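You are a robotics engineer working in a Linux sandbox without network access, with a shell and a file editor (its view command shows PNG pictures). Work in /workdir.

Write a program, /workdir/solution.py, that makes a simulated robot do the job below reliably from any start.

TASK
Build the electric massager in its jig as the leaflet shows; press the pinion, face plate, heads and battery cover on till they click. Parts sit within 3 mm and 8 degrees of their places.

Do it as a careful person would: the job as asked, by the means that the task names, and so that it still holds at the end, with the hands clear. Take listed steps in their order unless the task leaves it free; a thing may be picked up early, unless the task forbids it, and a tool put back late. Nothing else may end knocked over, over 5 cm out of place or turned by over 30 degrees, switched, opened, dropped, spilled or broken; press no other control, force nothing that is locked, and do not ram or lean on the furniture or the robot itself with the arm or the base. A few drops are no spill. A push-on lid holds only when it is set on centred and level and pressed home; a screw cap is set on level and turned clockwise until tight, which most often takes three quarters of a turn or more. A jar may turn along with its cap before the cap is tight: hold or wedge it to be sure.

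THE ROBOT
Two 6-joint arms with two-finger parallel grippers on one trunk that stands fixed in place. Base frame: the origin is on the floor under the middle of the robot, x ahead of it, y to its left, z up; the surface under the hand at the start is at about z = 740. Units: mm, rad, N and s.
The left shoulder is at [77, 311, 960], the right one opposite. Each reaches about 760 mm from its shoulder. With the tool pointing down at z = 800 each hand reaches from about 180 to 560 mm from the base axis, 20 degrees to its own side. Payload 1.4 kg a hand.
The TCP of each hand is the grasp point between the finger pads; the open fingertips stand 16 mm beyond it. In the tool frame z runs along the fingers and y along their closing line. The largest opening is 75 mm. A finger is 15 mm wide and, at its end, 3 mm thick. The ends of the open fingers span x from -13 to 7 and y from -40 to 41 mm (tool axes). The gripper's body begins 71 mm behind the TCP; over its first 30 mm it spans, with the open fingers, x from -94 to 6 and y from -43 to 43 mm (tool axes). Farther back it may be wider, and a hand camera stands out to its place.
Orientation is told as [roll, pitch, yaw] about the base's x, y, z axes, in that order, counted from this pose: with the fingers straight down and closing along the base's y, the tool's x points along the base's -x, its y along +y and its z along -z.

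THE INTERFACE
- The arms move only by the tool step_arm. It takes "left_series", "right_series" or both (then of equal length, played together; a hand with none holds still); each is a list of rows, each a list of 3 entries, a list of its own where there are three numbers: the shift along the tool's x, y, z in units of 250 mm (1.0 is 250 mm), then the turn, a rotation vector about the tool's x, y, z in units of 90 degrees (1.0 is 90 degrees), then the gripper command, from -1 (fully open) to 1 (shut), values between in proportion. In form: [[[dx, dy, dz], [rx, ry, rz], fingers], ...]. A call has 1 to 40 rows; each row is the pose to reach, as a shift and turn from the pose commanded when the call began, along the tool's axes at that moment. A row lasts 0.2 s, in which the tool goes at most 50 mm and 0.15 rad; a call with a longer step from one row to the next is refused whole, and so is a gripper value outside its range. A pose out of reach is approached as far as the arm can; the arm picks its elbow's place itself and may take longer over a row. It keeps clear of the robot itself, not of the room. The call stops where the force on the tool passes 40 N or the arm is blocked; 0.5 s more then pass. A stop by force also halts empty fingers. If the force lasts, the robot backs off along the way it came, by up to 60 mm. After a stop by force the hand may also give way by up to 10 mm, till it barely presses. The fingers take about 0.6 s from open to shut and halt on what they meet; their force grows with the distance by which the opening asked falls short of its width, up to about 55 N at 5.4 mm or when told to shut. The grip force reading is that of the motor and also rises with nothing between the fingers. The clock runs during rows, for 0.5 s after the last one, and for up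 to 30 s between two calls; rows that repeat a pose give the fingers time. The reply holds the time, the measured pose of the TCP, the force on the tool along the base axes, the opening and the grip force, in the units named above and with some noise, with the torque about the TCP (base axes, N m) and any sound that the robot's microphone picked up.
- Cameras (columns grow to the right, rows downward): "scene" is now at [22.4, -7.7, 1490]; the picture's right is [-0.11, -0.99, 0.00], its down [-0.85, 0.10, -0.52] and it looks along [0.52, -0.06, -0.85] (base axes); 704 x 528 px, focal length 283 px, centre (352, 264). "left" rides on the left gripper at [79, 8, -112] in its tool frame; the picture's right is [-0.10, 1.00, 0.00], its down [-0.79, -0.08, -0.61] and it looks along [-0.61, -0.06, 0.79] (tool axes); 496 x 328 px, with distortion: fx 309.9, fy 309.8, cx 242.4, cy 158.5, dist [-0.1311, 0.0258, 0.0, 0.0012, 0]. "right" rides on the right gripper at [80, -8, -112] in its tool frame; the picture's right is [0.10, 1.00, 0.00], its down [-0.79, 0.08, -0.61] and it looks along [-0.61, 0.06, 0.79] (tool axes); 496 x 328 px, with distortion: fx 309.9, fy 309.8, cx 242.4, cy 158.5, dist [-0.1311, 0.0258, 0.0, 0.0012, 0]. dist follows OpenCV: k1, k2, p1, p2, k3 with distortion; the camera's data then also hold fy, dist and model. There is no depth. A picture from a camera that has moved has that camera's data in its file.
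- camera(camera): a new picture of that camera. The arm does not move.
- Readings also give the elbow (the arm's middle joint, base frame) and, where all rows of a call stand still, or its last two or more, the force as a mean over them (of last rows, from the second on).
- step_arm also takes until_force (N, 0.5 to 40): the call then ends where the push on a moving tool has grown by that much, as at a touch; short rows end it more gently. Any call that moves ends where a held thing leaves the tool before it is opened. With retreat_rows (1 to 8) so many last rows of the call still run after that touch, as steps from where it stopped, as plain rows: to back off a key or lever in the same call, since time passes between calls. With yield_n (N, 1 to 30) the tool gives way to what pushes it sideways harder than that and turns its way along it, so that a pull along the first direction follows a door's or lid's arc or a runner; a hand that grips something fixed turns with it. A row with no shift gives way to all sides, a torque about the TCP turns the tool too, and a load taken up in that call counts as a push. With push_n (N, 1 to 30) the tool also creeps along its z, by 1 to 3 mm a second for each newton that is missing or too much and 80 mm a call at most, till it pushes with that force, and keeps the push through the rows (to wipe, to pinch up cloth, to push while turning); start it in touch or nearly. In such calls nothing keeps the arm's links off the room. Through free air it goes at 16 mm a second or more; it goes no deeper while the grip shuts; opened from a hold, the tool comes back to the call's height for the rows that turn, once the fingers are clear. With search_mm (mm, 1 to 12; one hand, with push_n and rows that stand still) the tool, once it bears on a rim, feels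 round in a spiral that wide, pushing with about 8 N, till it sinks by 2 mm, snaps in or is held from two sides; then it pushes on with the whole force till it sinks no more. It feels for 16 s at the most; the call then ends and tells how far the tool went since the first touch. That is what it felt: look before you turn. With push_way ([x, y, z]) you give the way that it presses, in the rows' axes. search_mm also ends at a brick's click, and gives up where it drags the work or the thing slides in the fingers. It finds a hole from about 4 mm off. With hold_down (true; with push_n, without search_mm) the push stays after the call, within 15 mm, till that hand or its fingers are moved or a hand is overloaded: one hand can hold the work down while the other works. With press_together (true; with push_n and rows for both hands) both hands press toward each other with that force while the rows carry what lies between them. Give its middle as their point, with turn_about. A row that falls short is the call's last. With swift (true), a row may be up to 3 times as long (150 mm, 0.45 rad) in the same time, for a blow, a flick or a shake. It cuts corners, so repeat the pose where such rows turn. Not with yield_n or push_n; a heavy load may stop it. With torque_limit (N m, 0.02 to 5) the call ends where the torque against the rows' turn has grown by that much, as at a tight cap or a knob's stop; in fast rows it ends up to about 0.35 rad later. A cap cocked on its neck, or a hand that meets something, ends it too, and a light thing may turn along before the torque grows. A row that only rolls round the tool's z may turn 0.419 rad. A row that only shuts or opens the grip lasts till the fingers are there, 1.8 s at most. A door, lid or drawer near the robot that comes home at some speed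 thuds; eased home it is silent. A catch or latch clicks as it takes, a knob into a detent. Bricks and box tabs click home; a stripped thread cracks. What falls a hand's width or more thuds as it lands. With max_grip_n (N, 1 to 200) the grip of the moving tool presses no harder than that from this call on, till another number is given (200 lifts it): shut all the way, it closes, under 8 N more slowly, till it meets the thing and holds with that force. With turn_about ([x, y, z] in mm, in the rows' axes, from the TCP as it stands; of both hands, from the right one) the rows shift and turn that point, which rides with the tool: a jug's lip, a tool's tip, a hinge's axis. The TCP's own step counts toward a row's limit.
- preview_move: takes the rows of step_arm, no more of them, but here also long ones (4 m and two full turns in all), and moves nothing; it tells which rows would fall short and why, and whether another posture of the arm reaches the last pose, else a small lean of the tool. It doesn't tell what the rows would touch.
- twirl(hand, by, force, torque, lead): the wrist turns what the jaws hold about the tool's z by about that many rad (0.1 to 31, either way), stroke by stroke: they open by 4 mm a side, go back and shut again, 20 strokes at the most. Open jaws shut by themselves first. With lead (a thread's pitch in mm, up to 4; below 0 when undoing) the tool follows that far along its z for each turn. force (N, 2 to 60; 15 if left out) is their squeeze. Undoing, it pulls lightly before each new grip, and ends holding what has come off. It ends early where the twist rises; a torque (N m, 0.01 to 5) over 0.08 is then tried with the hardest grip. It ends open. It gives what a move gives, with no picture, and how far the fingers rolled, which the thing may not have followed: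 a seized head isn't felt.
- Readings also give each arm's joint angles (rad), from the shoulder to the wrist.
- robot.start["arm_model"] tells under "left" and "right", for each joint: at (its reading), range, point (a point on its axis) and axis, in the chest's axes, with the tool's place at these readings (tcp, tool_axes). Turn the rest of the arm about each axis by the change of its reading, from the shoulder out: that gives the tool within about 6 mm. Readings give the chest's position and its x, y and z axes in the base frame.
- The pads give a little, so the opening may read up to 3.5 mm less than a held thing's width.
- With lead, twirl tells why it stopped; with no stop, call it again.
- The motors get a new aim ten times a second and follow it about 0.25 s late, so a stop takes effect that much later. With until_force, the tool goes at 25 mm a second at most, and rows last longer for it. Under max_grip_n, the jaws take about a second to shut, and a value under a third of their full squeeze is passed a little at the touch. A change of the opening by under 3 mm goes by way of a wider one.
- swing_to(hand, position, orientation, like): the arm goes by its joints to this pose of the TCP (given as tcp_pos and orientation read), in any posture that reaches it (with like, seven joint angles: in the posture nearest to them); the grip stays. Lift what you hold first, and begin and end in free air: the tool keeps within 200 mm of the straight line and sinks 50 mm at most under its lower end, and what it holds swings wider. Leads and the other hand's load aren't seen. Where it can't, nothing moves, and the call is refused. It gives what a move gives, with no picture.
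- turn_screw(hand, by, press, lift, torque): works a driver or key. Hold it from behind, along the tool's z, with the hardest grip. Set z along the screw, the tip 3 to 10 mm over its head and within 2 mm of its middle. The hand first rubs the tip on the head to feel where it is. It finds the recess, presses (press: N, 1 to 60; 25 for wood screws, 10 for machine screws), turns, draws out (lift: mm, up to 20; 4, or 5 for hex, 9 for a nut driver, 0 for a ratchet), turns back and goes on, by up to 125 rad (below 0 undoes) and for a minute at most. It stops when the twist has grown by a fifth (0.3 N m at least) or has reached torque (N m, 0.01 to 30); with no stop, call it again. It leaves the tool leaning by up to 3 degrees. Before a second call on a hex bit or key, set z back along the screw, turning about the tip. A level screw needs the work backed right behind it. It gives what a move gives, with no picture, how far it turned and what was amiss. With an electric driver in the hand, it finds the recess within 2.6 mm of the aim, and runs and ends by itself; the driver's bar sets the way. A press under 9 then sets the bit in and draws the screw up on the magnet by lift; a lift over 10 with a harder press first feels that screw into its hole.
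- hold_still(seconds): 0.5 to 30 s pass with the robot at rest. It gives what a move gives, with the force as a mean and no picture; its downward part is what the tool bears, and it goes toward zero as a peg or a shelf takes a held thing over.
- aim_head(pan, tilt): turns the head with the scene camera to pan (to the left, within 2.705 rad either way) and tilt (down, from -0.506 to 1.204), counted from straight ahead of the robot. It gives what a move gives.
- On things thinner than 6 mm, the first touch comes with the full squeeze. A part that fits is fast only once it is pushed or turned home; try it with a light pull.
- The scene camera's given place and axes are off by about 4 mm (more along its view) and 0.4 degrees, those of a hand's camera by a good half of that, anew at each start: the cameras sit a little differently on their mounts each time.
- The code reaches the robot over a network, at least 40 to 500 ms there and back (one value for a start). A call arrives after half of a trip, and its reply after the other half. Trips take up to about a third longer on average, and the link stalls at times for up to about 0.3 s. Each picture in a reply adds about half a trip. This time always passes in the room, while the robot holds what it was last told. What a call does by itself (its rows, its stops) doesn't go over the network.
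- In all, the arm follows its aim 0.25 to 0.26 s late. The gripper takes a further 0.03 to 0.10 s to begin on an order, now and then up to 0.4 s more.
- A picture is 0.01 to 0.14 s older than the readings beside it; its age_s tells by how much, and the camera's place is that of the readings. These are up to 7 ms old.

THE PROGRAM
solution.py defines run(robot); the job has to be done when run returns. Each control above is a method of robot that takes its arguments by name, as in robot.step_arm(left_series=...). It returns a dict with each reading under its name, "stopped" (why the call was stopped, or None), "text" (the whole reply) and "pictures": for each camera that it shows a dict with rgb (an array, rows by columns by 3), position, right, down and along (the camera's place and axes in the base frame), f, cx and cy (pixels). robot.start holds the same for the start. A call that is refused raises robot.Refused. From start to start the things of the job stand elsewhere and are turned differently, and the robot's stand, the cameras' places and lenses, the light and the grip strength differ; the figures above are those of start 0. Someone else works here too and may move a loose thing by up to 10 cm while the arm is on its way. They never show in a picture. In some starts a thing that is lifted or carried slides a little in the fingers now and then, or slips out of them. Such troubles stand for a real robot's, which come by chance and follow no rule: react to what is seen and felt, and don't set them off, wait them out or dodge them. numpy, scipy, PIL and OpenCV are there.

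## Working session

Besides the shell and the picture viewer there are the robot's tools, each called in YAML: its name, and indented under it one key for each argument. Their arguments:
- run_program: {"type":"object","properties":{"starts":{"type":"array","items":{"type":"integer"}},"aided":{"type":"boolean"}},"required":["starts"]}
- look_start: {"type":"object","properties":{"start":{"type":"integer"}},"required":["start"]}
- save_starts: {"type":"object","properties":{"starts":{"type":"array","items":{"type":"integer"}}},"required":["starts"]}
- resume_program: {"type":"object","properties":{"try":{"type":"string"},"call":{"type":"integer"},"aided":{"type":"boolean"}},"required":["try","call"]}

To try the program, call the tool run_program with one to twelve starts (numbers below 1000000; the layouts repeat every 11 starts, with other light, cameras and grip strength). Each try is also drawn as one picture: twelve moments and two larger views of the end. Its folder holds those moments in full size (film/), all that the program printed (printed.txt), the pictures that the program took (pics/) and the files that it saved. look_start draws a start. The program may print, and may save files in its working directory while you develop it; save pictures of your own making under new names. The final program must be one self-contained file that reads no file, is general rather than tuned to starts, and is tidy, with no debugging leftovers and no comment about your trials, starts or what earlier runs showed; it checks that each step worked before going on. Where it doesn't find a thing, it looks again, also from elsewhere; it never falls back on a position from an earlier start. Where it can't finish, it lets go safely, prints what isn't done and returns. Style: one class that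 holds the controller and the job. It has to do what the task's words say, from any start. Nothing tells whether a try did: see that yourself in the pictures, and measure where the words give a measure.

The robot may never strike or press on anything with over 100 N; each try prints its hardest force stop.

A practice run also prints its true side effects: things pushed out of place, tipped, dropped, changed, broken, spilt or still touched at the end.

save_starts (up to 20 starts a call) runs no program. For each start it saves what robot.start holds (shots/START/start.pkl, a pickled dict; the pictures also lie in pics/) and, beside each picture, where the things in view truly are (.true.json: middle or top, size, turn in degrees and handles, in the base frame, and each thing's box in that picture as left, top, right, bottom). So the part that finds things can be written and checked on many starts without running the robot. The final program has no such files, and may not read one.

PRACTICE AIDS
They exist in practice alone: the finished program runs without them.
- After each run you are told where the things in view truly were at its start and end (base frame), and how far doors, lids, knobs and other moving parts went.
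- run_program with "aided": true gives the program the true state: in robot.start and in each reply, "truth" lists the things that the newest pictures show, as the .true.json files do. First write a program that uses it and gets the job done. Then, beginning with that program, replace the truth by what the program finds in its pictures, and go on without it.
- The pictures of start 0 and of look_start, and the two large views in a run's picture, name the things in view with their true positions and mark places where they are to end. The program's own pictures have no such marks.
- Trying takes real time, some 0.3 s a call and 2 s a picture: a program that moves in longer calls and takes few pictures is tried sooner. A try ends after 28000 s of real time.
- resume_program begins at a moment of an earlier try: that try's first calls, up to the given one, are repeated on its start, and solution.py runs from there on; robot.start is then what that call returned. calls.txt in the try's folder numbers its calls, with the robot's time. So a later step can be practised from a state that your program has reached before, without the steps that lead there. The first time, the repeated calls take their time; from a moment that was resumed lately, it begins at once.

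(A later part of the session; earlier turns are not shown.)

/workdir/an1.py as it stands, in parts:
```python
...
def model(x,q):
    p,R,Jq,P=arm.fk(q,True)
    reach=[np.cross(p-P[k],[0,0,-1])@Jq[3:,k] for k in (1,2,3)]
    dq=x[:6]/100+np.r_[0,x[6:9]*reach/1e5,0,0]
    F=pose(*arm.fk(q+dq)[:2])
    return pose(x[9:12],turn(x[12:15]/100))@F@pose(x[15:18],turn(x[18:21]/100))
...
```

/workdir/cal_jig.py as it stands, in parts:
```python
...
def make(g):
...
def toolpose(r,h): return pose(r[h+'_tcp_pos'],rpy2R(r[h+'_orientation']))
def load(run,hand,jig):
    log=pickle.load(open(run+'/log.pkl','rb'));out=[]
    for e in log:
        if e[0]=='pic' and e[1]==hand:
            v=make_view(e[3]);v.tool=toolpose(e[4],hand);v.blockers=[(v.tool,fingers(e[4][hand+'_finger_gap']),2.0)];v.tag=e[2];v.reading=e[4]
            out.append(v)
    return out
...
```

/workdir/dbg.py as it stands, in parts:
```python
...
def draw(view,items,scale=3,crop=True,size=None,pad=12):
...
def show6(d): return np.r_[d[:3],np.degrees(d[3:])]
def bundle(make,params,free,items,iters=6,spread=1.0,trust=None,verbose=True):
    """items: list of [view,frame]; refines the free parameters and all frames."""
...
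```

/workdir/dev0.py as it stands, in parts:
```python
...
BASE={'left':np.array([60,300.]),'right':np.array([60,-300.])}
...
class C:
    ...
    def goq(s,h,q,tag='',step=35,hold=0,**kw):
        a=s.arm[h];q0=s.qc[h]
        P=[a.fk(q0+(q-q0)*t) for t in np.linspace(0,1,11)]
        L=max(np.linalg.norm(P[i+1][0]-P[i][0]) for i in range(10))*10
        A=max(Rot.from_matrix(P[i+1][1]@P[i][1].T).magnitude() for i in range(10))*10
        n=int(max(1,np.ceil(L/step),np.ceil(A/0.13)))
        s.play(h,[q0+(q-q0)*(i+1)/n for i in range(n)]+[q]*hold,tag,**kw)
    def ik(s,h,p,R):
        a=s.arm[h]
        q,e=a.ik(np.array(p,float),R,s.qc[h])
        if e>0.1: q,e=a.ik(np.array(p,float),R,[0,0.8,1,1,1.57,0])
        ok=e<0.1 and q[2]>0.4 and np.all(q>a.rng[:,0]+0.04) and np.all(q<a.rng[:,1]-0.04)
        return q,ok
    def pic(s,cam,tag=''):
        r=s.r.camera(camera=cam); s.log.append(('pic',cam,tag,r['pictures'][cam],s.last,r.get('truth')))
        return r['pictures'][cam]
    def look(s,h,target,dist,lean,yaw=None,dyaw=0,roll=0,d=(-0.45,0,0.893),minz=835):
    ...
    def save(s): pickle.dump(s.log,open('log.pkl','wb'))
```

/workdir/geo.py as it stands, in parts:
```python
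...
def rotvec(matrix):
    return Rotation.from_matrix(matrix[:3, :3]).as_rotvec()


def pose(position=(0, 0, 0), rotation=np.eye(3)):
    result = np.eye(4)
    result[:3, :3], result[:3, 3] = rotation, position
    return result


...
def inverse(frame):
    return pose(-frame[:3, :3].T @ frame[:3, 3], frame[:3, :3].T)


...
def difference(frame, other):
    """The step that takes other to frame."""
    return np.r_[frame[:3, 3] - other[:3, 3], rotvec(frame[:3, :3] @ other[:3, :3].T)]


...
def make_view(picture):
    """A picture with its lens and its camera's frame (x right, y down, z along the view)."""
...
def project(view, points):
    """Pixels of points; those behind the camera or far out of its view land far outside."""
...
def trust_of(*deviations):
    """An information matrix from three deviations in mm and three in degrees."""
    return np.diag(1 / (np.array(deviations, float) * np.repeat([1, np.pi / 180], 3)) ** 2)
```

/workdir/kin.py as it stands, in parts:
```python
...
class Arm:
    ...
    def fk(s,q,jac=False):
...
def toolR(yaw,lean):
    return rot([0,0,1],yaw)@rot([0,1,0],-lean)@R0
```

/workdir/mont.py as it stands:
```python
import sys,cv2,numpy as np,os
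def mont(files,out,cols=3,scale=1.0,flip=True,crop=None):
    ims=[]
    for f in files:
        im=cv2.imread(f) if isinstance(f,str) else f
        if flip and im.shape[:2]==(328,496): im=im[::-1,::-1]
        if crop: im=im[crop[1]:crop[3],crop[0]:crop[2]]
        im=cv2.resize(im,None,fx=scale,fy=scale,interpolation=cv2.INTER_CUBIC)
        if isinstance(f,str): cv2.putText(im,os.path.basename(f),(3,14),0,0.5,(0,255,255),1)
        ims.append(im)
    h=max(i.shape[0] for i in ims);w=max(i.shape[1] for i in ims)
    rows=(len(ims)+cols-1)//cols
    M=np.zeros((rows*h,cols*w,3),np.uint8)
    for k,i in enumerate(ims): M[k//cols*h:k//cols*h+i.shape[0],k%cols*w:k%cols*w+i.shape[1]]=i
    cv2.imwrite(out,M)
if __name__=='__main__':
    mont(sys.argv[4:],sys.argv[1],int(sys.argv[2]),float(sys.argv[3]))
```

```bash
cd /workdir; cat > an2.py <<'EOF'
from cal_jig import *
G,frames=pickle.load(open('v/jig.pkl','rb'));sh=make(G)
J=pose([440,-286,739.6]);vs=load('runs/004_start4','right',J)
for i in range(32,62):
    v=vs[i];out=[]
    for k in (33,36):
        C=frames[k]
        r=fit(sh,[v],C,C,trust_of(20,20,20,5,5,5));r=fit(sh,[v],r.frame,C,trust_of(20,20,20,5,5,5),(1,1,.7,.7))
        out+=[round(r.match,2),show6(difference(J@inverse(r.frame)@v.tool,v.tool))]
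    print(v.tag,*out)
print(show6(np.sqrt(np.diag(np.linalg.inv(r.information))))*.3)
mont([draw(vs[i],[(sh,frames[i])],size=800) for i in(33,36)],'v/m.png',2)
EOF
python3 an2.py
```

```text
('stair', 0, 0.04) 0.77 [ 0.25  0.48 -0.5   3.27  0.34 -5.05] 0.77 [ 0.25  0.49 -0.5   3.27  0.34 -5.05]
('stair', 0, 0.0) 0.8 [ 0.49  2.27 -0.55  3.32  0.29 -4.73] 0.8 [ 0.49  2.27 -0.55  3.33  0.29 -4.73]
('stair', 0, -0.04) 0.79 [ 0.86  1.65 -0.4   3.46  0.13 -4.79] 0.79 [ 0.86  1.65 -0.4   3.46  0.13 -4.79]
('stair', 0, 0) 0.79 [ 0.57  0.3  -0.79  3.33  0.26 -5.07] 0.79 [ 0.57  0.3  -0.79  3.33  0.26 -5.07]
('stair', 0, 0.0) 0.8 [ 0.33  2.34 -0.8   3.33  0.3  -4.77] 0.8 [ 0.33  2.34 -0.8   3.33  0.3  -4.76]
('stair', 1, 0.04) 0.78 [ 0.53  2.41 -0.45  3.19  0.13 -4.88] 0.78 [ 0.53  2.41 -0.44  3.2   0.13 -4.88]
('stair', 1, 0.0) 0.78 [ 0.13  2.17 -0.83  3.35  0.24 -4.79] 0.78 [ 0.13  2.17 -0.84  3.35  0.24 -4.79]
('stair', 1, -0.04) 0.8 [ 0.42  1.96 -0.7   3.46  0.32 -4.7 ] 0.8 [ 0.43  1.96 -0.7   3.46  0.32 -4.7 ]
('stair', 1, 0) 0.77 [ 0.48  1.68 -0.34  3.42  0.25 -4.79] 0.77 [ 0.47  1.68 -0.35  3.42  0.25 -4.79]
('stair', 1, 0.0) 0.78 [ 0.48  2.01 -0.76  3.3   0.25 -4.79] 0.78 [ 0.49  2.01 -0.76  3.3   0.25 -4.79]
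('stair', 2, 0.04) 0.8 [ 0.66  1.07 -0.7   3.24  0.2  -5.  ] 0.8 [ 0.65  1.07 -0.7   3.24  0.2  -5.  ]
('stair', 2, 0.0) 0.78 [ 0.32  1.6  -0.81  3.36  0.2  -4.92] 0.78 [ 0.32  1.6  -0.82  3.36  0.2  -4.92]
('stair', 2, -0.04) 0.8 [-0.2   1.86 -0.74  3.49  0.36 -4.73] 0.8 [-0.2   1.86 -0.75  3.49  0.36 -4.73]
('stair', 2, 0) 0.77 [ 0.33  2.02 -0.67  3.39  0.22 -4.77] 0.77 [ 0.33  2.02 -0.68  3.39  0.22 -4.77]
('stair', 2, 0.0) 0.78 [ 0.42  1.56 -0.48  3.3   0.26 -4.89] 0.78 [ 0.41  1.56 -0.48  3.3   0.25 -4.89]
('stair', 3, 0.04) 0.79 [ 0.56  0.98 -0.79  3.2   0.2  -5.06] 0.79 [ 0.56  0.99 -0.79  3.2   0.2  -5.07]
('stair', 3, 0.0) 0.79 [ 0.44  0.89 -0.53  3.34  0.22 -4.93] 0.79 [ 0.43  0.89 -0.53  3.34  0.22 -4.93]
('stair', 3, -0.04) 0.78 [ 0.27  1.69 -0.26  3.45  0.23 -4.78] 0.78 [ 0.26  1.69 -0.26  3.45  0.23 -4.78]
('stair', 3, 0) 0.77 [ 0.47  0.87 -0.63  3.41  0.17 -4.9 ] 0.77 [ 0.47  0.87 -0.63  3.41  0.17 -4.89]
('stair', 3, 0.0) 0.8 [ 0.27  1.45 -0.51  3.36  0.25 -4.89] 0.8 [ 0.27  1.45 -0.51  3.36  0.25 -4.88]
('stair', 4, 0.04) 0.8 [ 0.53  2.2  -0.83  3.52  0.14 -4.77] 0.8 [ 0.53  2.21 -0.83  3.52  0.14 -4.77]
('stair', 4, 0.0) 0.79 [ 0.47  1.7  -0.55  3.3   0.2  -4.82] 0.79 [ 0.46  1.7  -0.55  3.3   0.2  -4.82]
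('stair', 4, -0.04) 0.78 [ 0.05  1.   -0.37  3.26  0.35 -4.95] 0.78 [ 0.05  1.   -0.37  3.26  0.34 -4.95]
('stair', 4, 0) 0.79 [ 0.32  1.43 -0.55  3.38  0.2  -4.92] 0.79 [ 0.32  1.44 -0.55  3.38  0.2  -4.92]
('stair', 4, 0.0) 0.8 [ 0.39  1.08 -0.64  3.3   0.21 -4.93] 0.8 [ 0.39  1.08 -0.64  3.3   0.21 -4.93]
('stair', 5, 0.04) 0.79 [ 0.65  0.78 -0.45  3.3   0.17 -4.95] 0.79 [ 0.65  0.78 -0.45  3.3   0.18 -4.95]
('stair', 5, 0.0) 0.78 [ 0.59  0.76 -0.48  3.36  0.21 -5.06] 0.78 [ 0.59  0.76 -0.48  3.36  0.22 -5.06]
('stair', 5, -0.04) 0.8 [ 0.24  0.61 -0.53  3.34  0.22 -5.03] 0.8 [ 0.24  0.61 -0.53  3.34  0.22 -5.03]
('stair', 5, 0) 0.79 [ 0.44  0.74 -0.55  3.31  0.23 -4.9 ] 0.79 [ 0.43  0.75 -0.55  3.31  0.23 -4.9 ]
('stair', 5, 0.0) 0.79 [ 0.28  1.23 -0.56  3.33  0.21 -4.98] 0.8 [ 0.28  1.22 -0.56  3.33  0.21 -4.97]
[0.06 0.02 0.04 0.02 0.04 0.03]
```

View /workdir/v/m.png

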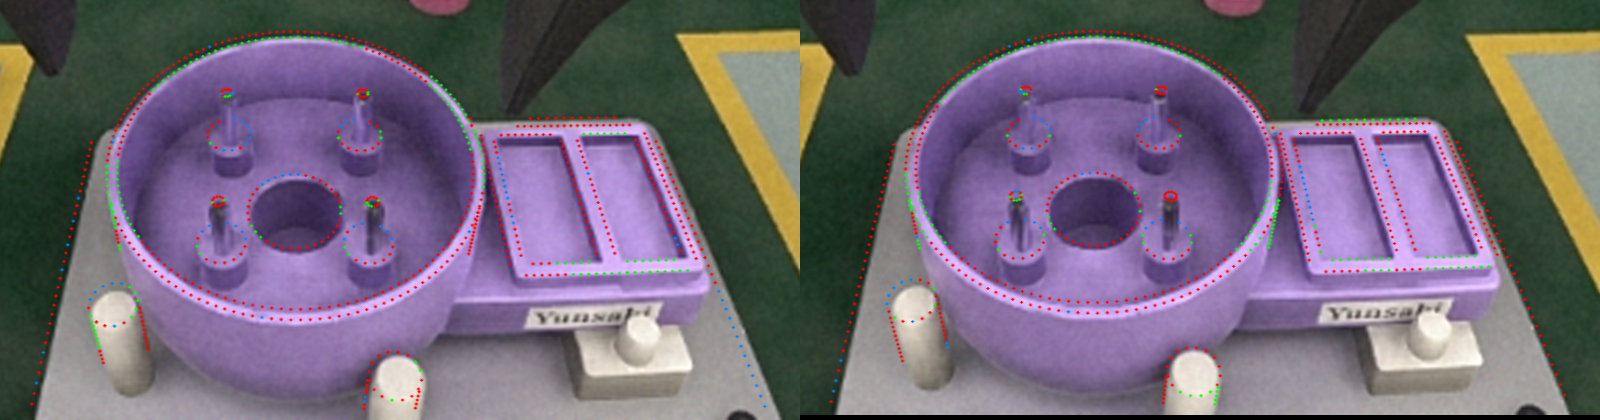

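```bash
cd /workdir
python3 -c "
from cal_jig import *
for s in range(0,11,2):
    st=pickle.load(open(f'shots/{s}/start.pkl','rb'))
    for h in('left','right'):
        v=make_view(st['pictures'][h]);M=inverse(toolpose(st,h))@v.frame
        print(h,M[:3,3],np.degrees(rotvec(M)),end=' ')
    print()
vs=load('runs/005_start0','left',None)
ims=[]
g=lambda v:(255*(v.rgb/255)**.55).astype(np.uint8)[::-1,::-1,::-1]
for v in [vs[4]]+[v for v in vs if v.tag[0]=='gap'][2:]:
    print(v.tag,v.reading['left_finger_gap'])
    ims.append(cv2.resize(g(v)[:240],None,fx=2,fy=2,interpolation=cv2.INTER_CUBIC))
mont(ims,'v/m.png',2)
"
```

```text
left [  79.82    8.14 -112.17] [-28.44 -31.39  91.85] right [  79.06   -8.38 -112.67] [-30.52 -27.78  81.17] 
left [  79.34    8.23 -112.32] [-28.45 -31.37  91.79] right [  79.65   -8.44 -112.35] [-30.57 -27.73  81.14] 
left [  79.15    8.05 -112.5 ] [-28.36 -31.56  91.81] right [  80.76   -7.52 -112.51] [-30.53 -27.83  81.09] 
left [  79.43    7.36 -112.49] [-28.53 -31.49  91.69] right [  79.2    -6.96 -112.14] [-30.56 -27.79  80.99] 
left [  79.16    7.96 -112.63] [-28.5  -31.4   91.76] right [  79.43   -8.74 -112.21] [-30.62 -27.71  81.1 ] 
left [  79.27    7.6  -112.8 ] [-28.36 -31.46  91.76] right [  79.87   -7.9  -112.45] [-30.49 -27.78  80.99] 
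('battery', [462, 242, 749]) 75.0
('gap', 0.3) 25.9
('gap', 0.7) 10.9
('gap', 1) 0.0
```

View /workdir/v/m.png

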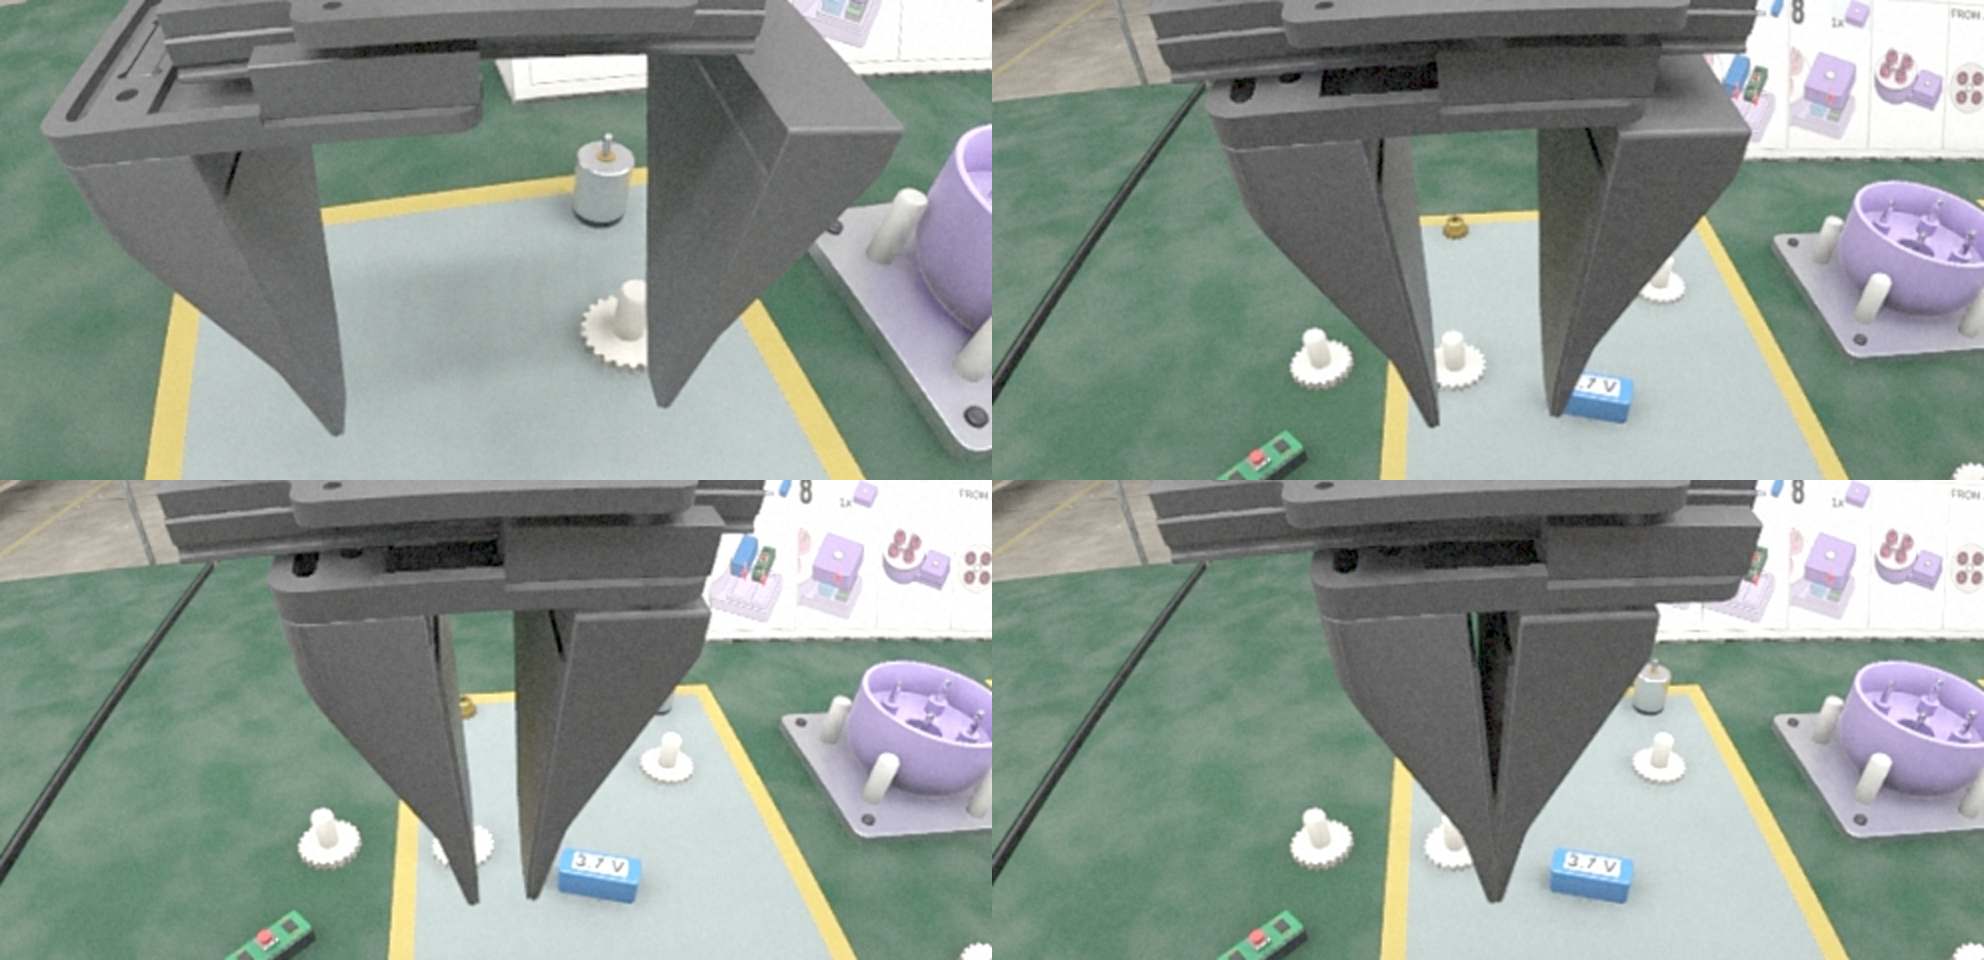

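```bash
cd /workdir; cat > an3.py <<'EOF'
from cal_jig import *
from scipy.optimize import least_squares
vs=load('runs/005_start0','left',None);v=vs[4];v.frame=inverse(v.tool)@v.frame
def px(p,off): return np.array([495,327])-((np.array(p)-off+.5)/2-.5)
A,B,D=(0,0),(992,0),(992,480)
pts={'Ltip':(1,[(75,(338,435),A),(25.9,(1436,427),B),(0,(1492,902),D)]),'Rtip':(-1,[(75,(665,407),A),(25.9,(1556,416),B),(0,(1498,901),D)]),
'Rkink':(-1,[(75,(715,340),A),(25.9,(1590,348),B),(0,(1527,832),D)]),'Rcorner':(-1,[(75,(890,175),A),(25.9,(1745,170),B),(0,(1652,650),D)]),'Rtop':(-1,[(75,(902,128),A),(25.9,(1750,130),B),(0,(1657,612),D)]),'Rinnertop':(-1,[(75,(790,130),A),(25.9,(1618,135),B),(0,(1522,615),D)]),
'Lkink':(1,[(75,(278,372),A),(0,(1457,832),D)]),'Lk2':(1,[(75,(110,240),A),(25.9,(1252,210),B),(0,(1340,690),D)]),'Ltop':(1,[(75,(68,165),A),(25.9,(1222,150),B),(0,(1322,620),D)]),
'Rin1':(-1,[(75,(650,375),A),(25.9,(1543,385),B)])}
for k,(s,o) in pts.items():
    r=least_squares(lambda x:np.concatenate([project(v,x+[0,s*g/2,0])-px(p,off) for g,p,off in o]),np.zeros(3));print(k,r.x,np.abs(r.fun).max())
def onplane(p,y):
    r=least_squares(lambda x:project(v,np.array([x[0],y,x[1]]))-p,np.zeros(2));return r.x
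for p in[(345,420),(345,405),(338,340),(325,230),(312,145)]: print('Lin',onplane(px(p,A),37.5))
for p in[(655,395),(650,375),(648,300),(648,200),(648,57)]: print('Rin',onplane(px(p,A),-37.5))
EOF
python3 an3.py
python3 -c "
from cal_jig import *
ims=[]
for s in range(11):
    st=pickle.load(open(f'shots/{s}/start.pkl','rb'))
    ims.append(st['pictures']['left']['rgb'][::-1,::-1,::-1][150:240,130:370])
mont(ims,'v/m.png',3,2)
"
```

```text
Ltip [ 5.32  2.23 11.77] 0.1250767027389088
Rtip [ 6.05  0.67 10.37] 0.6738062115281309
Rkink [  5.35  -4.99 -14.  ] 0.702432137604859
Rcorner [  7.97 -21.99 -58.31] 3.627517828102242
Rtop [  6.42 -21.77 -64.54] 1.9064406891137367
Rinnertop [  6.9   -2.54 -64.92] 1.3861997303930593
Lkink [  4.15   8.84 -13.77] 1.3281587146300922
Lk2 [  3.88  24.8  -52.13] 4.030025028564381
Ltop [  3.7   25.16 -64.55] 2.1284075949671433
Rin1 [-3.39  2.04 10.93] 0.3599730258047771
Lin [3.41 8.46]
Lin [-0.06  7.54]
Lin [-10.71  -3.21]
Lin [-26.44 -22.37]
Lin [-34.89 -38.65]
Rin [-1.61 17.19]
Rin [-7.39 16.66]
Rin [-20.34   2.3 ]
Rin [-34.64 -17.92]
Rin [-52.38 -45.37]
```

View /workdir/v/m.png

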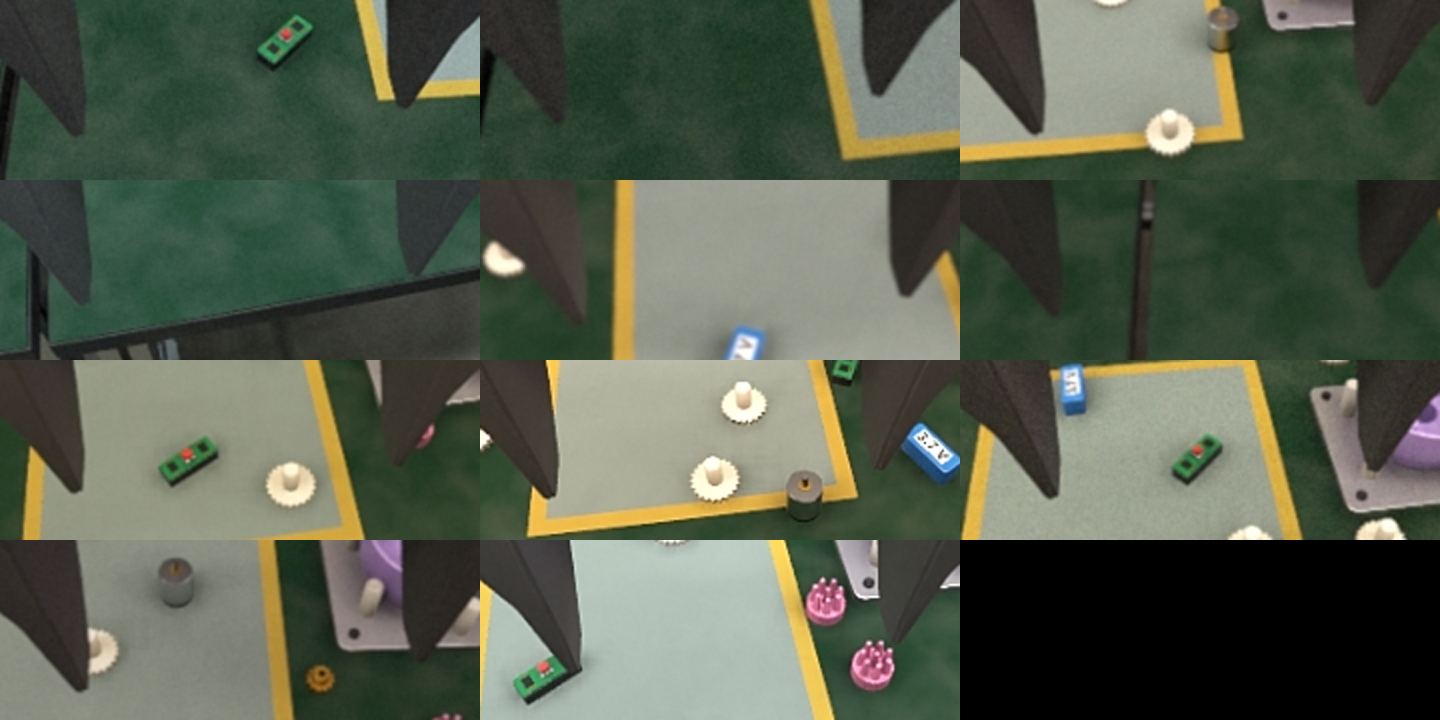

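```bash
cd /workdir; cat > solution.py <<'EOF'
import sys; sys.path.insert(0,'/workdir')
from dev0 import *
def run(robot):
    c=C(robot)
    def home(h):
        s=1 if h=='left' else -1
        q,ok=c.ik(h,[260,s*450,930],toolR(0,0.15)); c.goq(h,q)
    home('left');home('right')
    c.pic('scene');truth=c.log[-1][-1]
    find=lambda n:[t['centre'] for t in truth if t['name']==n]
    jig=np.array(find('massager housing')[0])+[0,10,10]
    def up(h):
        p,R=c.arm[h].fk(c.qc[h]); 
        for dz in (70,50,30):
            q,ok=c.ik(h,p+[0,0,dz],R)
            if ok: c.goq(h,q); return
    for h in('left','right'):
        k=0
        for lean,dy,dist,roll in [(20,0,300,0),(10,0,330,0),(35,0,330,0),(45,0,300,0),(30,.5,280,0),(20,.8,320,0),(30,0,220,.3),(30,0,220,-.3),(30,-.5,280,0),(20,-.8,320,0),(30,0,200,0),(35,0,400,0),(5,0,400,0)]:
            c.g[h]=[-1,-.5,0,-1,.4,-1,.8][k%7];k+=1
            n=len(c.log)
            c.look(h,jig,dist,lean,dyaw=dy,roll=roll,d=(-.38,0,.925),minz=838)
            if len(c.log)>n: c.log[-1]=c.log[-1][:2]+(('jig',list(jig)),)+c.log[-1][3:]
        c.g[h]=-1
        names={'left':['brass pinion','nylon gear','battery pack','switch module','small motor'],'right':['massage head']}[h]
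        up(h)
        for name in names:
            L=find(name)
            if not L: continue
            t=min(L,key=lambda t:np.linalg.norm(np.array(t[:2])-BASE[h]))
            if np.linalg.norm(np.array(t[:2])-jig[:2])<170: continue
            for lean,dy,dist in[(10,0,170),(22,0,160),(33,0,145)]:
                n=len(c.log)
                c.look(h,t,dist,lean,dyaw=dy,d=(-.33,0,.944),minz=785)
                if len(c.log)>n: c.log[-1]=c.log[-1][:2]+((name,t),)+c.log[-1][3:]
            up(h)
        if h=='right':
            q,ok=c.ik(h,[500,-100,900],toolR(.42,.45));c.goq(h,q)
            for k in range(8): c.goq(h,q,'null')
        home(h)
    c.save()
EOF
```

```text
(no output)
```

run_program:
  starts: [11,3,5,6,8,10]
  aided: true

```text
start 11: the program crashed; ended at 4 s after 3 calls; force stops 0; side effects: none; picture: runs/006_start11/film.png
truly, at the start (base frame, mm): small motor middle [628.0, 167.0, 760.0], turned -177.0 degrees; nylon gear middle [495.0, 313.0, 753.0], turned 103.0 degrees; nylon gear middle [556.0, 179.0, 753.0], turned 162.0 degrees; nylon gear middle [383.0, 51.0, 753.0], turned 90.0 degrees; nylon gear middle [503.0, 389.0, 753.0], turned -75.0 degrees; battery pack middle [462.0, 242.0, 749.0], turned 163.0 degrees; switch module middle [430.0, 409.0, 749.0], turned 44.0 degrees; face plate middle [581.0, -172.0, 749.0], turned -36.0 degrees; massage head middle [546.0, -290.0, 752.0], turned 109.0 degrees; massage head middle [330.0, -326.0, 752.0], turned 51.0 degrees; massage head middle [354.0, -263.0, 752.0], turned 100.0 degrees; massage head middle [602.0, -304.0, 752.0], turned -68.0 degrees; battery cover middle [413.0, -169.0, 751.0], turned -2.0 degrees; massager housing middle [540.0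, -14.0, 775.0], turned -90.0 degrees
truly, at the end (base frame, mm): small motor middle [628.0, 167.0, 760.0], turned -177.0 degrees; nylon gear middle [495.0, 313.0, 753.0], turned 103.0 degrees; nylon gear middle [556.0, 179.0, 753.0], turned 162.0 degrees; nylon gear middle [383.0, 51.0, 753.0], turned 90.0 degrees; nylon gear middle [503.0, 389.0, 753.0], turned -75.0 degrees; battery pack middle [462.0, 242.0, 749.0], turned 163.0 degrees; switch module middle [430.0, 409.0, 749.0], turned 44.0 degrees; brass pinion middle [632.0, 309.0, 746.0], turned -24.0 degrees; face plate middle [581.0, -172.0, 749.0], turned -36.0 degrees; massage head middle [546.0, -290.0, 752.0], turned 109.0 degrees; massage head middle [330.0, -326.0, 752.0], turned 51.0 degrees; massage head middle [354.0, -263.0, 752.0], turned 100.0 degrees; massage head middle [602.0, -304.0, 752.0], turned -68.0 degrees; battery cover middle [413.0, -169.0, 751.0], turned -2.0 degrees
Traceback (most recent call last):
  File "solution.py", line 11, in run
    jig=np.array(find('massager housing')[0])+[0,10,10]
                 ~~~~~~~~~~~~~~~~~~~~~~~~^^^
IndexError: list index out of range

start 3: the program crashed; ended at 2 s after 3 calls; force stops 0; side effects: none; picture: runs/006_start3/film.png
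truly, at the start (base frame, mm): small motor middle [393.0, 194.0, 760.0], turned -154.0 degrees; nylon gear middle [637.0, 159.0, 753.0], turned -103.0 degrees; nylon gear middle [626.0, 246.0, 753.0], turned 131.0 degrees; nylon gear middle [476.0, 73.0, 753.0], turned 165.0 degrees; nylon gear middle [469.0, 14.0, 753.0], turned 57.0 degrees; battery pack middle [449.0, 195.0, 749.0], turned 27.0 degrees; switch module middle [703.0, 248.0, 749.0], turned -164.0 degrees; brass pinion middle [654.0, 412.0, 746.0], turned 161.0 degrees; face plate middle [770.0, -198.0, 749.0], turned 93.0 degrees; massage head middle [475.0, -51.0, 752.0], turned 20.0 degrees; massage head middle [395.0, -31.0, 752.0], turned 123.0 degrees; massage head middle [553.0, -319.0, 752.0], turned -111.0 degrees; massage head middle [499.0, -107.0, 752.0], turned 72.0 degrees; battery cover middle [473.0, -313.0, 751.0], turned -63.0 degrees
truly, at the end (base frame, mm): small motor middle [393.0, 194.0, 760.0], turned -154.0 degrees; nylon gear middle [637.0, 159.0, 753.0], turned -103.0 degrees; nylon gear middle [626.0, 246.0, 753.0], turned 131.0 degrees; nylon gear middle [476.0, 73.0, 753.0], turned 165.0 degrees; nylon gear middle [469.0, 14.0, 753.0], turned 57.0 degrees; battery pack middle [449.0, 195.0, 749.0], turned 27.0 degrees; switch module middle [703.0, 248.0, 749.0], turned -164.0 degrees; brass pinion middle [654.0, 412.0, 746.0], turned 161.0 degrees; face plate middle [770.0, -198.0, 749.0], turned 93.0 degrees; massage head middle [475.0, -51.0, 752.0], turned 20.0 degrees; massage head middle [395.0, -31.0, 752.0], turned 123.0 degrees; massage head middle [553.0, -319.0, 752.0], turned -111.0 degrees; massage head middle [499.0, -107.0, 752.0], turned 72.0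 degrees; battery cover middle [473.0, -313.0, 751.0], turned -63.0 degrees
Traceback (most recent call last):
  File "solution.py", line 11, in run
    jig=np.array(find('massager housing')[0])+[0,10,10]
                 ~~~~~~~~~~~~~~~~~~~~~~~~^^^
IndexError: list index out of range

start 5: the program crashed; ended at 4 s after 3 calls; force stops 0; side effects: none; picture: runs/006_start5/film.png
truly, at the start (base frame, mm): small motor middle [339.0, 237.0, 760.0], turned 174.0 degrees; nylon gear middle [582.0, 188.0, 753.0], turned -72.0 degrees; nylon gear middle [403.0, 51.0, 753.0], turned 41.0 degrees; nylon gear middle [562.0, 114.0, 753.0], turned 101.0 degrees; nylon gear middle [635.0, 249.0, 753.0], turned -180.0 degrees; battery pack middle [410.0, 196.0, 749.0], turned -165.0 degrees; switch module middle [563.0, 391.0, 749.0], turned 147.0 degrees; brass pinion middle [529.0, 293.0, 746.0], turned -64.0 degrees; face plate middle [381.0, -118.0, 749.0], turned 149.0 degrees; massage head middle [428.0, -398.0, 752.0], turned 8.0 degrees; massage head middle [580.0, -362.0, 752.0], turned -9.0 degrees; massage head middle [463.0, -295.0, 752.0], turned 98.0 degrees; massage head middle [462.0, 60.0, 752.0], turned -50.0 degrees; battery cover middle [394.0, -273.0, 751.0], turned -102.0 degrees; massager housing middle [540.0, -64.0, 775.0], turned -90.0 degrees
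truly, at the end (base frame, mm): small motor middle [339.0, 237.0, 760.0], turned 174.0 degrees; nylon gear middle [582.0, 188.0, 753.0], turned -72.0 degrees; nylon gear middle [403.0, 51.0, 753.0], turned 41.0 degrees; nylon gear middle [562.0, 114.0, 753.0], turned 101.0 degrees; nylon gear middle [635.0, 249.0, 753.0], turned -180.0 degrees; battery pack middle [410.0, 196.0, 749.0], turned -165.0 degrees; switch module middle [563.0, 391.0, 749.0], turned 147.0 degrees; brass pinion middle [529.0, 293.0, 746.0], turned -64.0 degrees; face plate middle [381.0, -118.0, 749.0], turned 149.0 degrees; massage head middle [428.0, -398.0, 752.0], turned 8.0 degrees; massage head middle [580.0, -362.0, 752.0], turned -9.0 degrees; massage head middle [463.0, -295.0, 752.0], turned 98.0 degrees; massage head middle [462.0, 60.0, 752.0], turned -50.0 degrees; battery cover middle [394.0, -273.0, 751.0], turned -102.0 degrees
Traceback (most recent call last):
  File "solution.py", line 11, in run
    jig=np.array(find('massager housing')[0])+[0,10,10]
                 ~~~~~~~~~~~~~~~~~~~~~~~~^^^
IndexError: list index out of range

start 6: the program crashed; ended at 4 s after 3 calls; force stops 0; side effects: none; picture: runs/006_start6/film.png
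truly, at the start (base frame, mm): small motor middle [570.0, 105.0, 760.0], turned -58.0 degrees; nylon gear middle [673.0, 39.0, 753.0], turned 91.0 degrees; nylon gear middle [593.0, 249.0, 753.0], turned 11.0 degrees; nylon gear middle [505.0, 370.0, 753.0], turned -166.0 degrees; nylon gear middle [431.0, 111.0, 753.0], turned -163.0 degrees; battery pack middle [635.0, -26.0, 749.0], turned -60.0 degrees; switch module middle [460.0, 180.0, 749.0], turned -151.0 degrees; brass pinion middle [672.0, 178.0, 746.0], turned 81.0 degrees; face plate middle [362.0, -289.0, 749.0], turned 102.0 degrees; massage head middle [461.0, 13.0, 752.0], turned 169.0 degrees; massage head middle [442.0, -87.0, 752.0], turned 102.0 degrees; massage head middle [647.0, -110.0, 752.0], turned 104.0 degrees; massage head middle [549.0, -227.0, 752.0], turned -70.0 degrees; battery cover middle [380.0, -398.0, 751.0], turned -156.0 degrees; massager housing middle [540.0, -64.0, 775.0], turned -90.0 degrees
truly, at the end (base frame, mm): small motor middle [570.0, 105.0, 760.0], turned -58.0 degrees; nylon gear middle [673.0, 39.0, 753.0], turned 91.0 degrees; nylon gear middle [593.0, 249.0, 753.0], turned 11.0 degrees; nylon gear middle [505.0, 370.0, 753.0], turned -166.0 degrees; nylon gear middle [431.0, 111.0, 753.0], turned -163.0 degrees; battery pack middle [635.0, -26.0, 749.0], turned -60.0 degrees; switch module middle [460.0, 180.0, 749.0], turned -151.0 degrees; brass pinion middle [672.0, 178.0, 746.0], turned 81.0 degrees; face plate middle [362.0, -289.0, 749.0], turned 102.0 degrees; massage head middle [461.0, 13.0, 752.0], turned 169.0 degrees; massage head middle [442.0, -87.0, 752.0], turned 102.0 degrees; massage head middle [647.0, -110.0, 752.0], turned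 104.0 degrees; massage head middle [549.0, -227.0, 752.0], turned -70.0 degrees; battery cover middle [380.0, -398.0, 751.0], turned -156.0 degrees
Traceback (most recent call last):
  File "solution.py", line 11, in run
    jig=np.array(find('massager housing')[0])+[0,10,10]
                 ~~~~~~~~~~~~~~~~~~~~~~~~^^^
IndexError: list index out of range

start 8: the program crashed; ended at 3 s after 3 calls; force stops 0; side effects: none; picture: runs/006_start8/film.png
truly, at the start (base frame, mm): small motor middle [339.0, 141.0, 760.0], turned 173.0 degrees; nylon gear middle [367.0, 283.0, 753.0], turned 111.0 degrees; nylon gear middle [459.0, 206.0, 753.0], turned -37.0 degrees; nylon gear middle [454.0, 116.0, 753.0], turned -1.0 degrees; nylon gear middle [652.0, 97.0, 753.0], turned 83.0 degrees; battery pack middle [621.0, 326.0, 749.0], turned -87.0 degrees; switch module middle [540.0, 232.0, 749.0], turned 44.0 degrees; brass pinion middle [453.0, -60.0, 746.0], turned 170.0 degrees; face plate middle [601.0, -199.0, 749.0], turned -102.0 degrees; massage head middle [672.0, -72.0, 752.0], turned 72.0 degrees; massage head middle [408.0, -307.0, 752.0], turned -95.0 degrees; massage head middle [632.0, -3.0, 752.0], turned -174.0 degrees; massage head middle [393.0, 136.0, 752.0], turned -121.0 degrees; battery cover middle [384.0, -140.0, 751.0], turned -135.0 degrees; massager housing middle [540.0, 36.0, 775.0], turned -90.0 degrees
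truly, at the end (base frame, mm): small motor middle [339.0, 141.0, 760.0], turned 173.0 degrees; nylon gear middle [367.0, 283.0, 753.0], turned 111.0 degrees; nylon gear middle [459.0, 206.0, 753.0], turned -37.0 degrees; nylon gear middle [454.0, 116.0, 753.0], turned -1.0 degrees; nylon gear middle [652.0, 97.0, 753.0], turned 83.0 degrees; battery pack middle [621.0, 326.0, 749.0], turned -87.0 degrees; switch module middle [540.0, 232.0, 749.0], turned 44.0 degrees; brass pinion middle [453.0, -60.0, 746.0], turned 170.0 degrees; face plate middle [601.0, -199.0, 749.0], turned -102.0 degrees; massage head middle [672.0, -72.0, 752.0], turned 72.0 degrees; massage head middle [408.0, -307.0, 752.0], turned -95.0 degrees; massage head middle [632.0, -3.0, 752.0], turned -174.0 degrees; massage head middle [393.0, 136.0, 752.0], turned -121.0 degrees; battery cover middle [384.0, -140.0, 751.0], turned -135.0 degrees
Traceback (most recent call last):
  File "solution.py", line 11, in run
    jig=np.array(find('massager housing')[0])+[0,10,10]
                 ~~~~~~~~~~~~~~~~~~~~~~~~^^^
IndexError: list index out of range

start 10: the program crashed; ended at 3 s after 3 calls; force stops 0; side effects: none; picture: runs/006_start10/film.png
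truly, at the start (base frame, mm): small motor middle [303.0, 247.0, 760.0], turned 115.0 degrees; nylon gear middle [584.0, 251.0, 753.0], turned -109.0 degrees; nylon gear middle [675.0, 473.0, 753.0], turned 14.0 degrees; nylon gear middle [334.0, 313.0, 753.0], turned -177.0 degrees; nylon gear middle [523.0, 301.0, 753.0], turned -131.0 degrees; battery pack middle [583.0, 141.0, 749.0], turned 178.0 degrees; switch module middle [404.0, 394.0, 749.0], turned -150.0 degrees; brass pinion middle [579.0, 350.0, 746.0], turned -142.0 degrees; face plate middle [497.0, -78.0, 749.0], turned -175.0 degrees; massage head middle [375.0, 188.0, 752.0], turned -137.0 degrees; massage head middle [396.0, -48.0, 752.0], turned -164.0 degrees; massage head middle [428.0, 205.0, 752.0], turned 114.0 degrees; massage head middle [404.0, -241.0, 752.0], turned -167.0 degrees; battery cover middle [474.0, -220.0, 751.0], turned 13.0 degrees; massager housing middle [490.0, 86.0, 775.0], turned -90.0 degrees
truly, at the end (base frame, mm): small motor middle [303.0, 247.0, 760.0], turned 115.0 degrees; nylon gear middle [584.0, 251.0, 753.0], turned -109.0 degrees; nylon gear middle [675.0, 473.0, 753.0], turned 14.0 degrees; nylon gear middle [334.0, 313.0, 753.0], turned -177.0 degrees; nylon gear middle [523.0, 301.0, 753.0], turned -131.0 degrees; battery pack middle [583.0, 141.0, 749.0], turned 178.0 degrees; switch module middle [404.0, 394.0, 749.0], turned -150.0 degrees; brass pinion middle [579.0, 350.0, 746.0], turned -142.0 degrees; face plate middle [497.0, -78.0, 749.0], turned -175.0 degrees; massage head middle [375.0, 188.0, 752.0], turned -137.0 degrees; massage head middle [396.0, -48.0, 752.0], turned -164.0 degrees; massage head middle [428.0, 205.0, 752.0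], turned 114.0 degrees; massage head middle [404.0, -241.0, 752.0], turned -167.0 degrees; battery cover middle [474.0, -220.0, 751.0], turned 13.0 degrees
Traceback (most recent call last):
  File "solution.py", line 11, in run
    jig=np.array(find('massager housing')[0])+[0,10,10]
                 ~~~~~~~~~~~~~~~~~~~~~~~~^^^
IndexError: list index out of range
```

```bash
cd /workdir; cat > truth.py <<'EOF'
import json,numpy as np
JIG=[(540,-14),(540,-14),(590,86),(590,36),(440,-314),(540,-64),(540,-64),(540,-114),(540,36),(490,86),(490,86)]
def things(s):
    th={}
    for c in ['scene','right','left']:
        for t in json.load(open(f'/workdir/shots/{s%11}/pics/000_{c}.true.json'))['things']: th[(t['name'],tuple(t['centre']))]=t
    return list(th.values())
def layout(truth):
    keys={tuple(t['centre']) for t in truth}
    return max(range(11),key=lambda s:len(keys&{tuple(t['centre']) for t in things(s)}))
EOF
python3 - <<'EOF'
import re
s=open('/workdir/solution.py').read()
s=s.replace("jig=np.array(find('massager housing')[0])+[0,10,10]","import truth as T; jig=np.array([*T.JIG[T.layout(truth)],775])+[0,10,10]")
open('/workdir/solution.py','w').write(s)
import sys;sys.path.insert(0,'/workdir')
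from geo import *
import pickle
v=make_view(pickle.load(open('/workdir/shots/3/start.pkl','rb'))['pictures']['scene'])
print(project(v,[[590,64,800],[590,36,800]]), (150+274/1.5,90+(604-405)/1.5))
EOF
```

```text
[[317.06810587 222.57905747]
 [325.78740843 222.07708064]] (332.66666666666663, 222.66666666666666)
```

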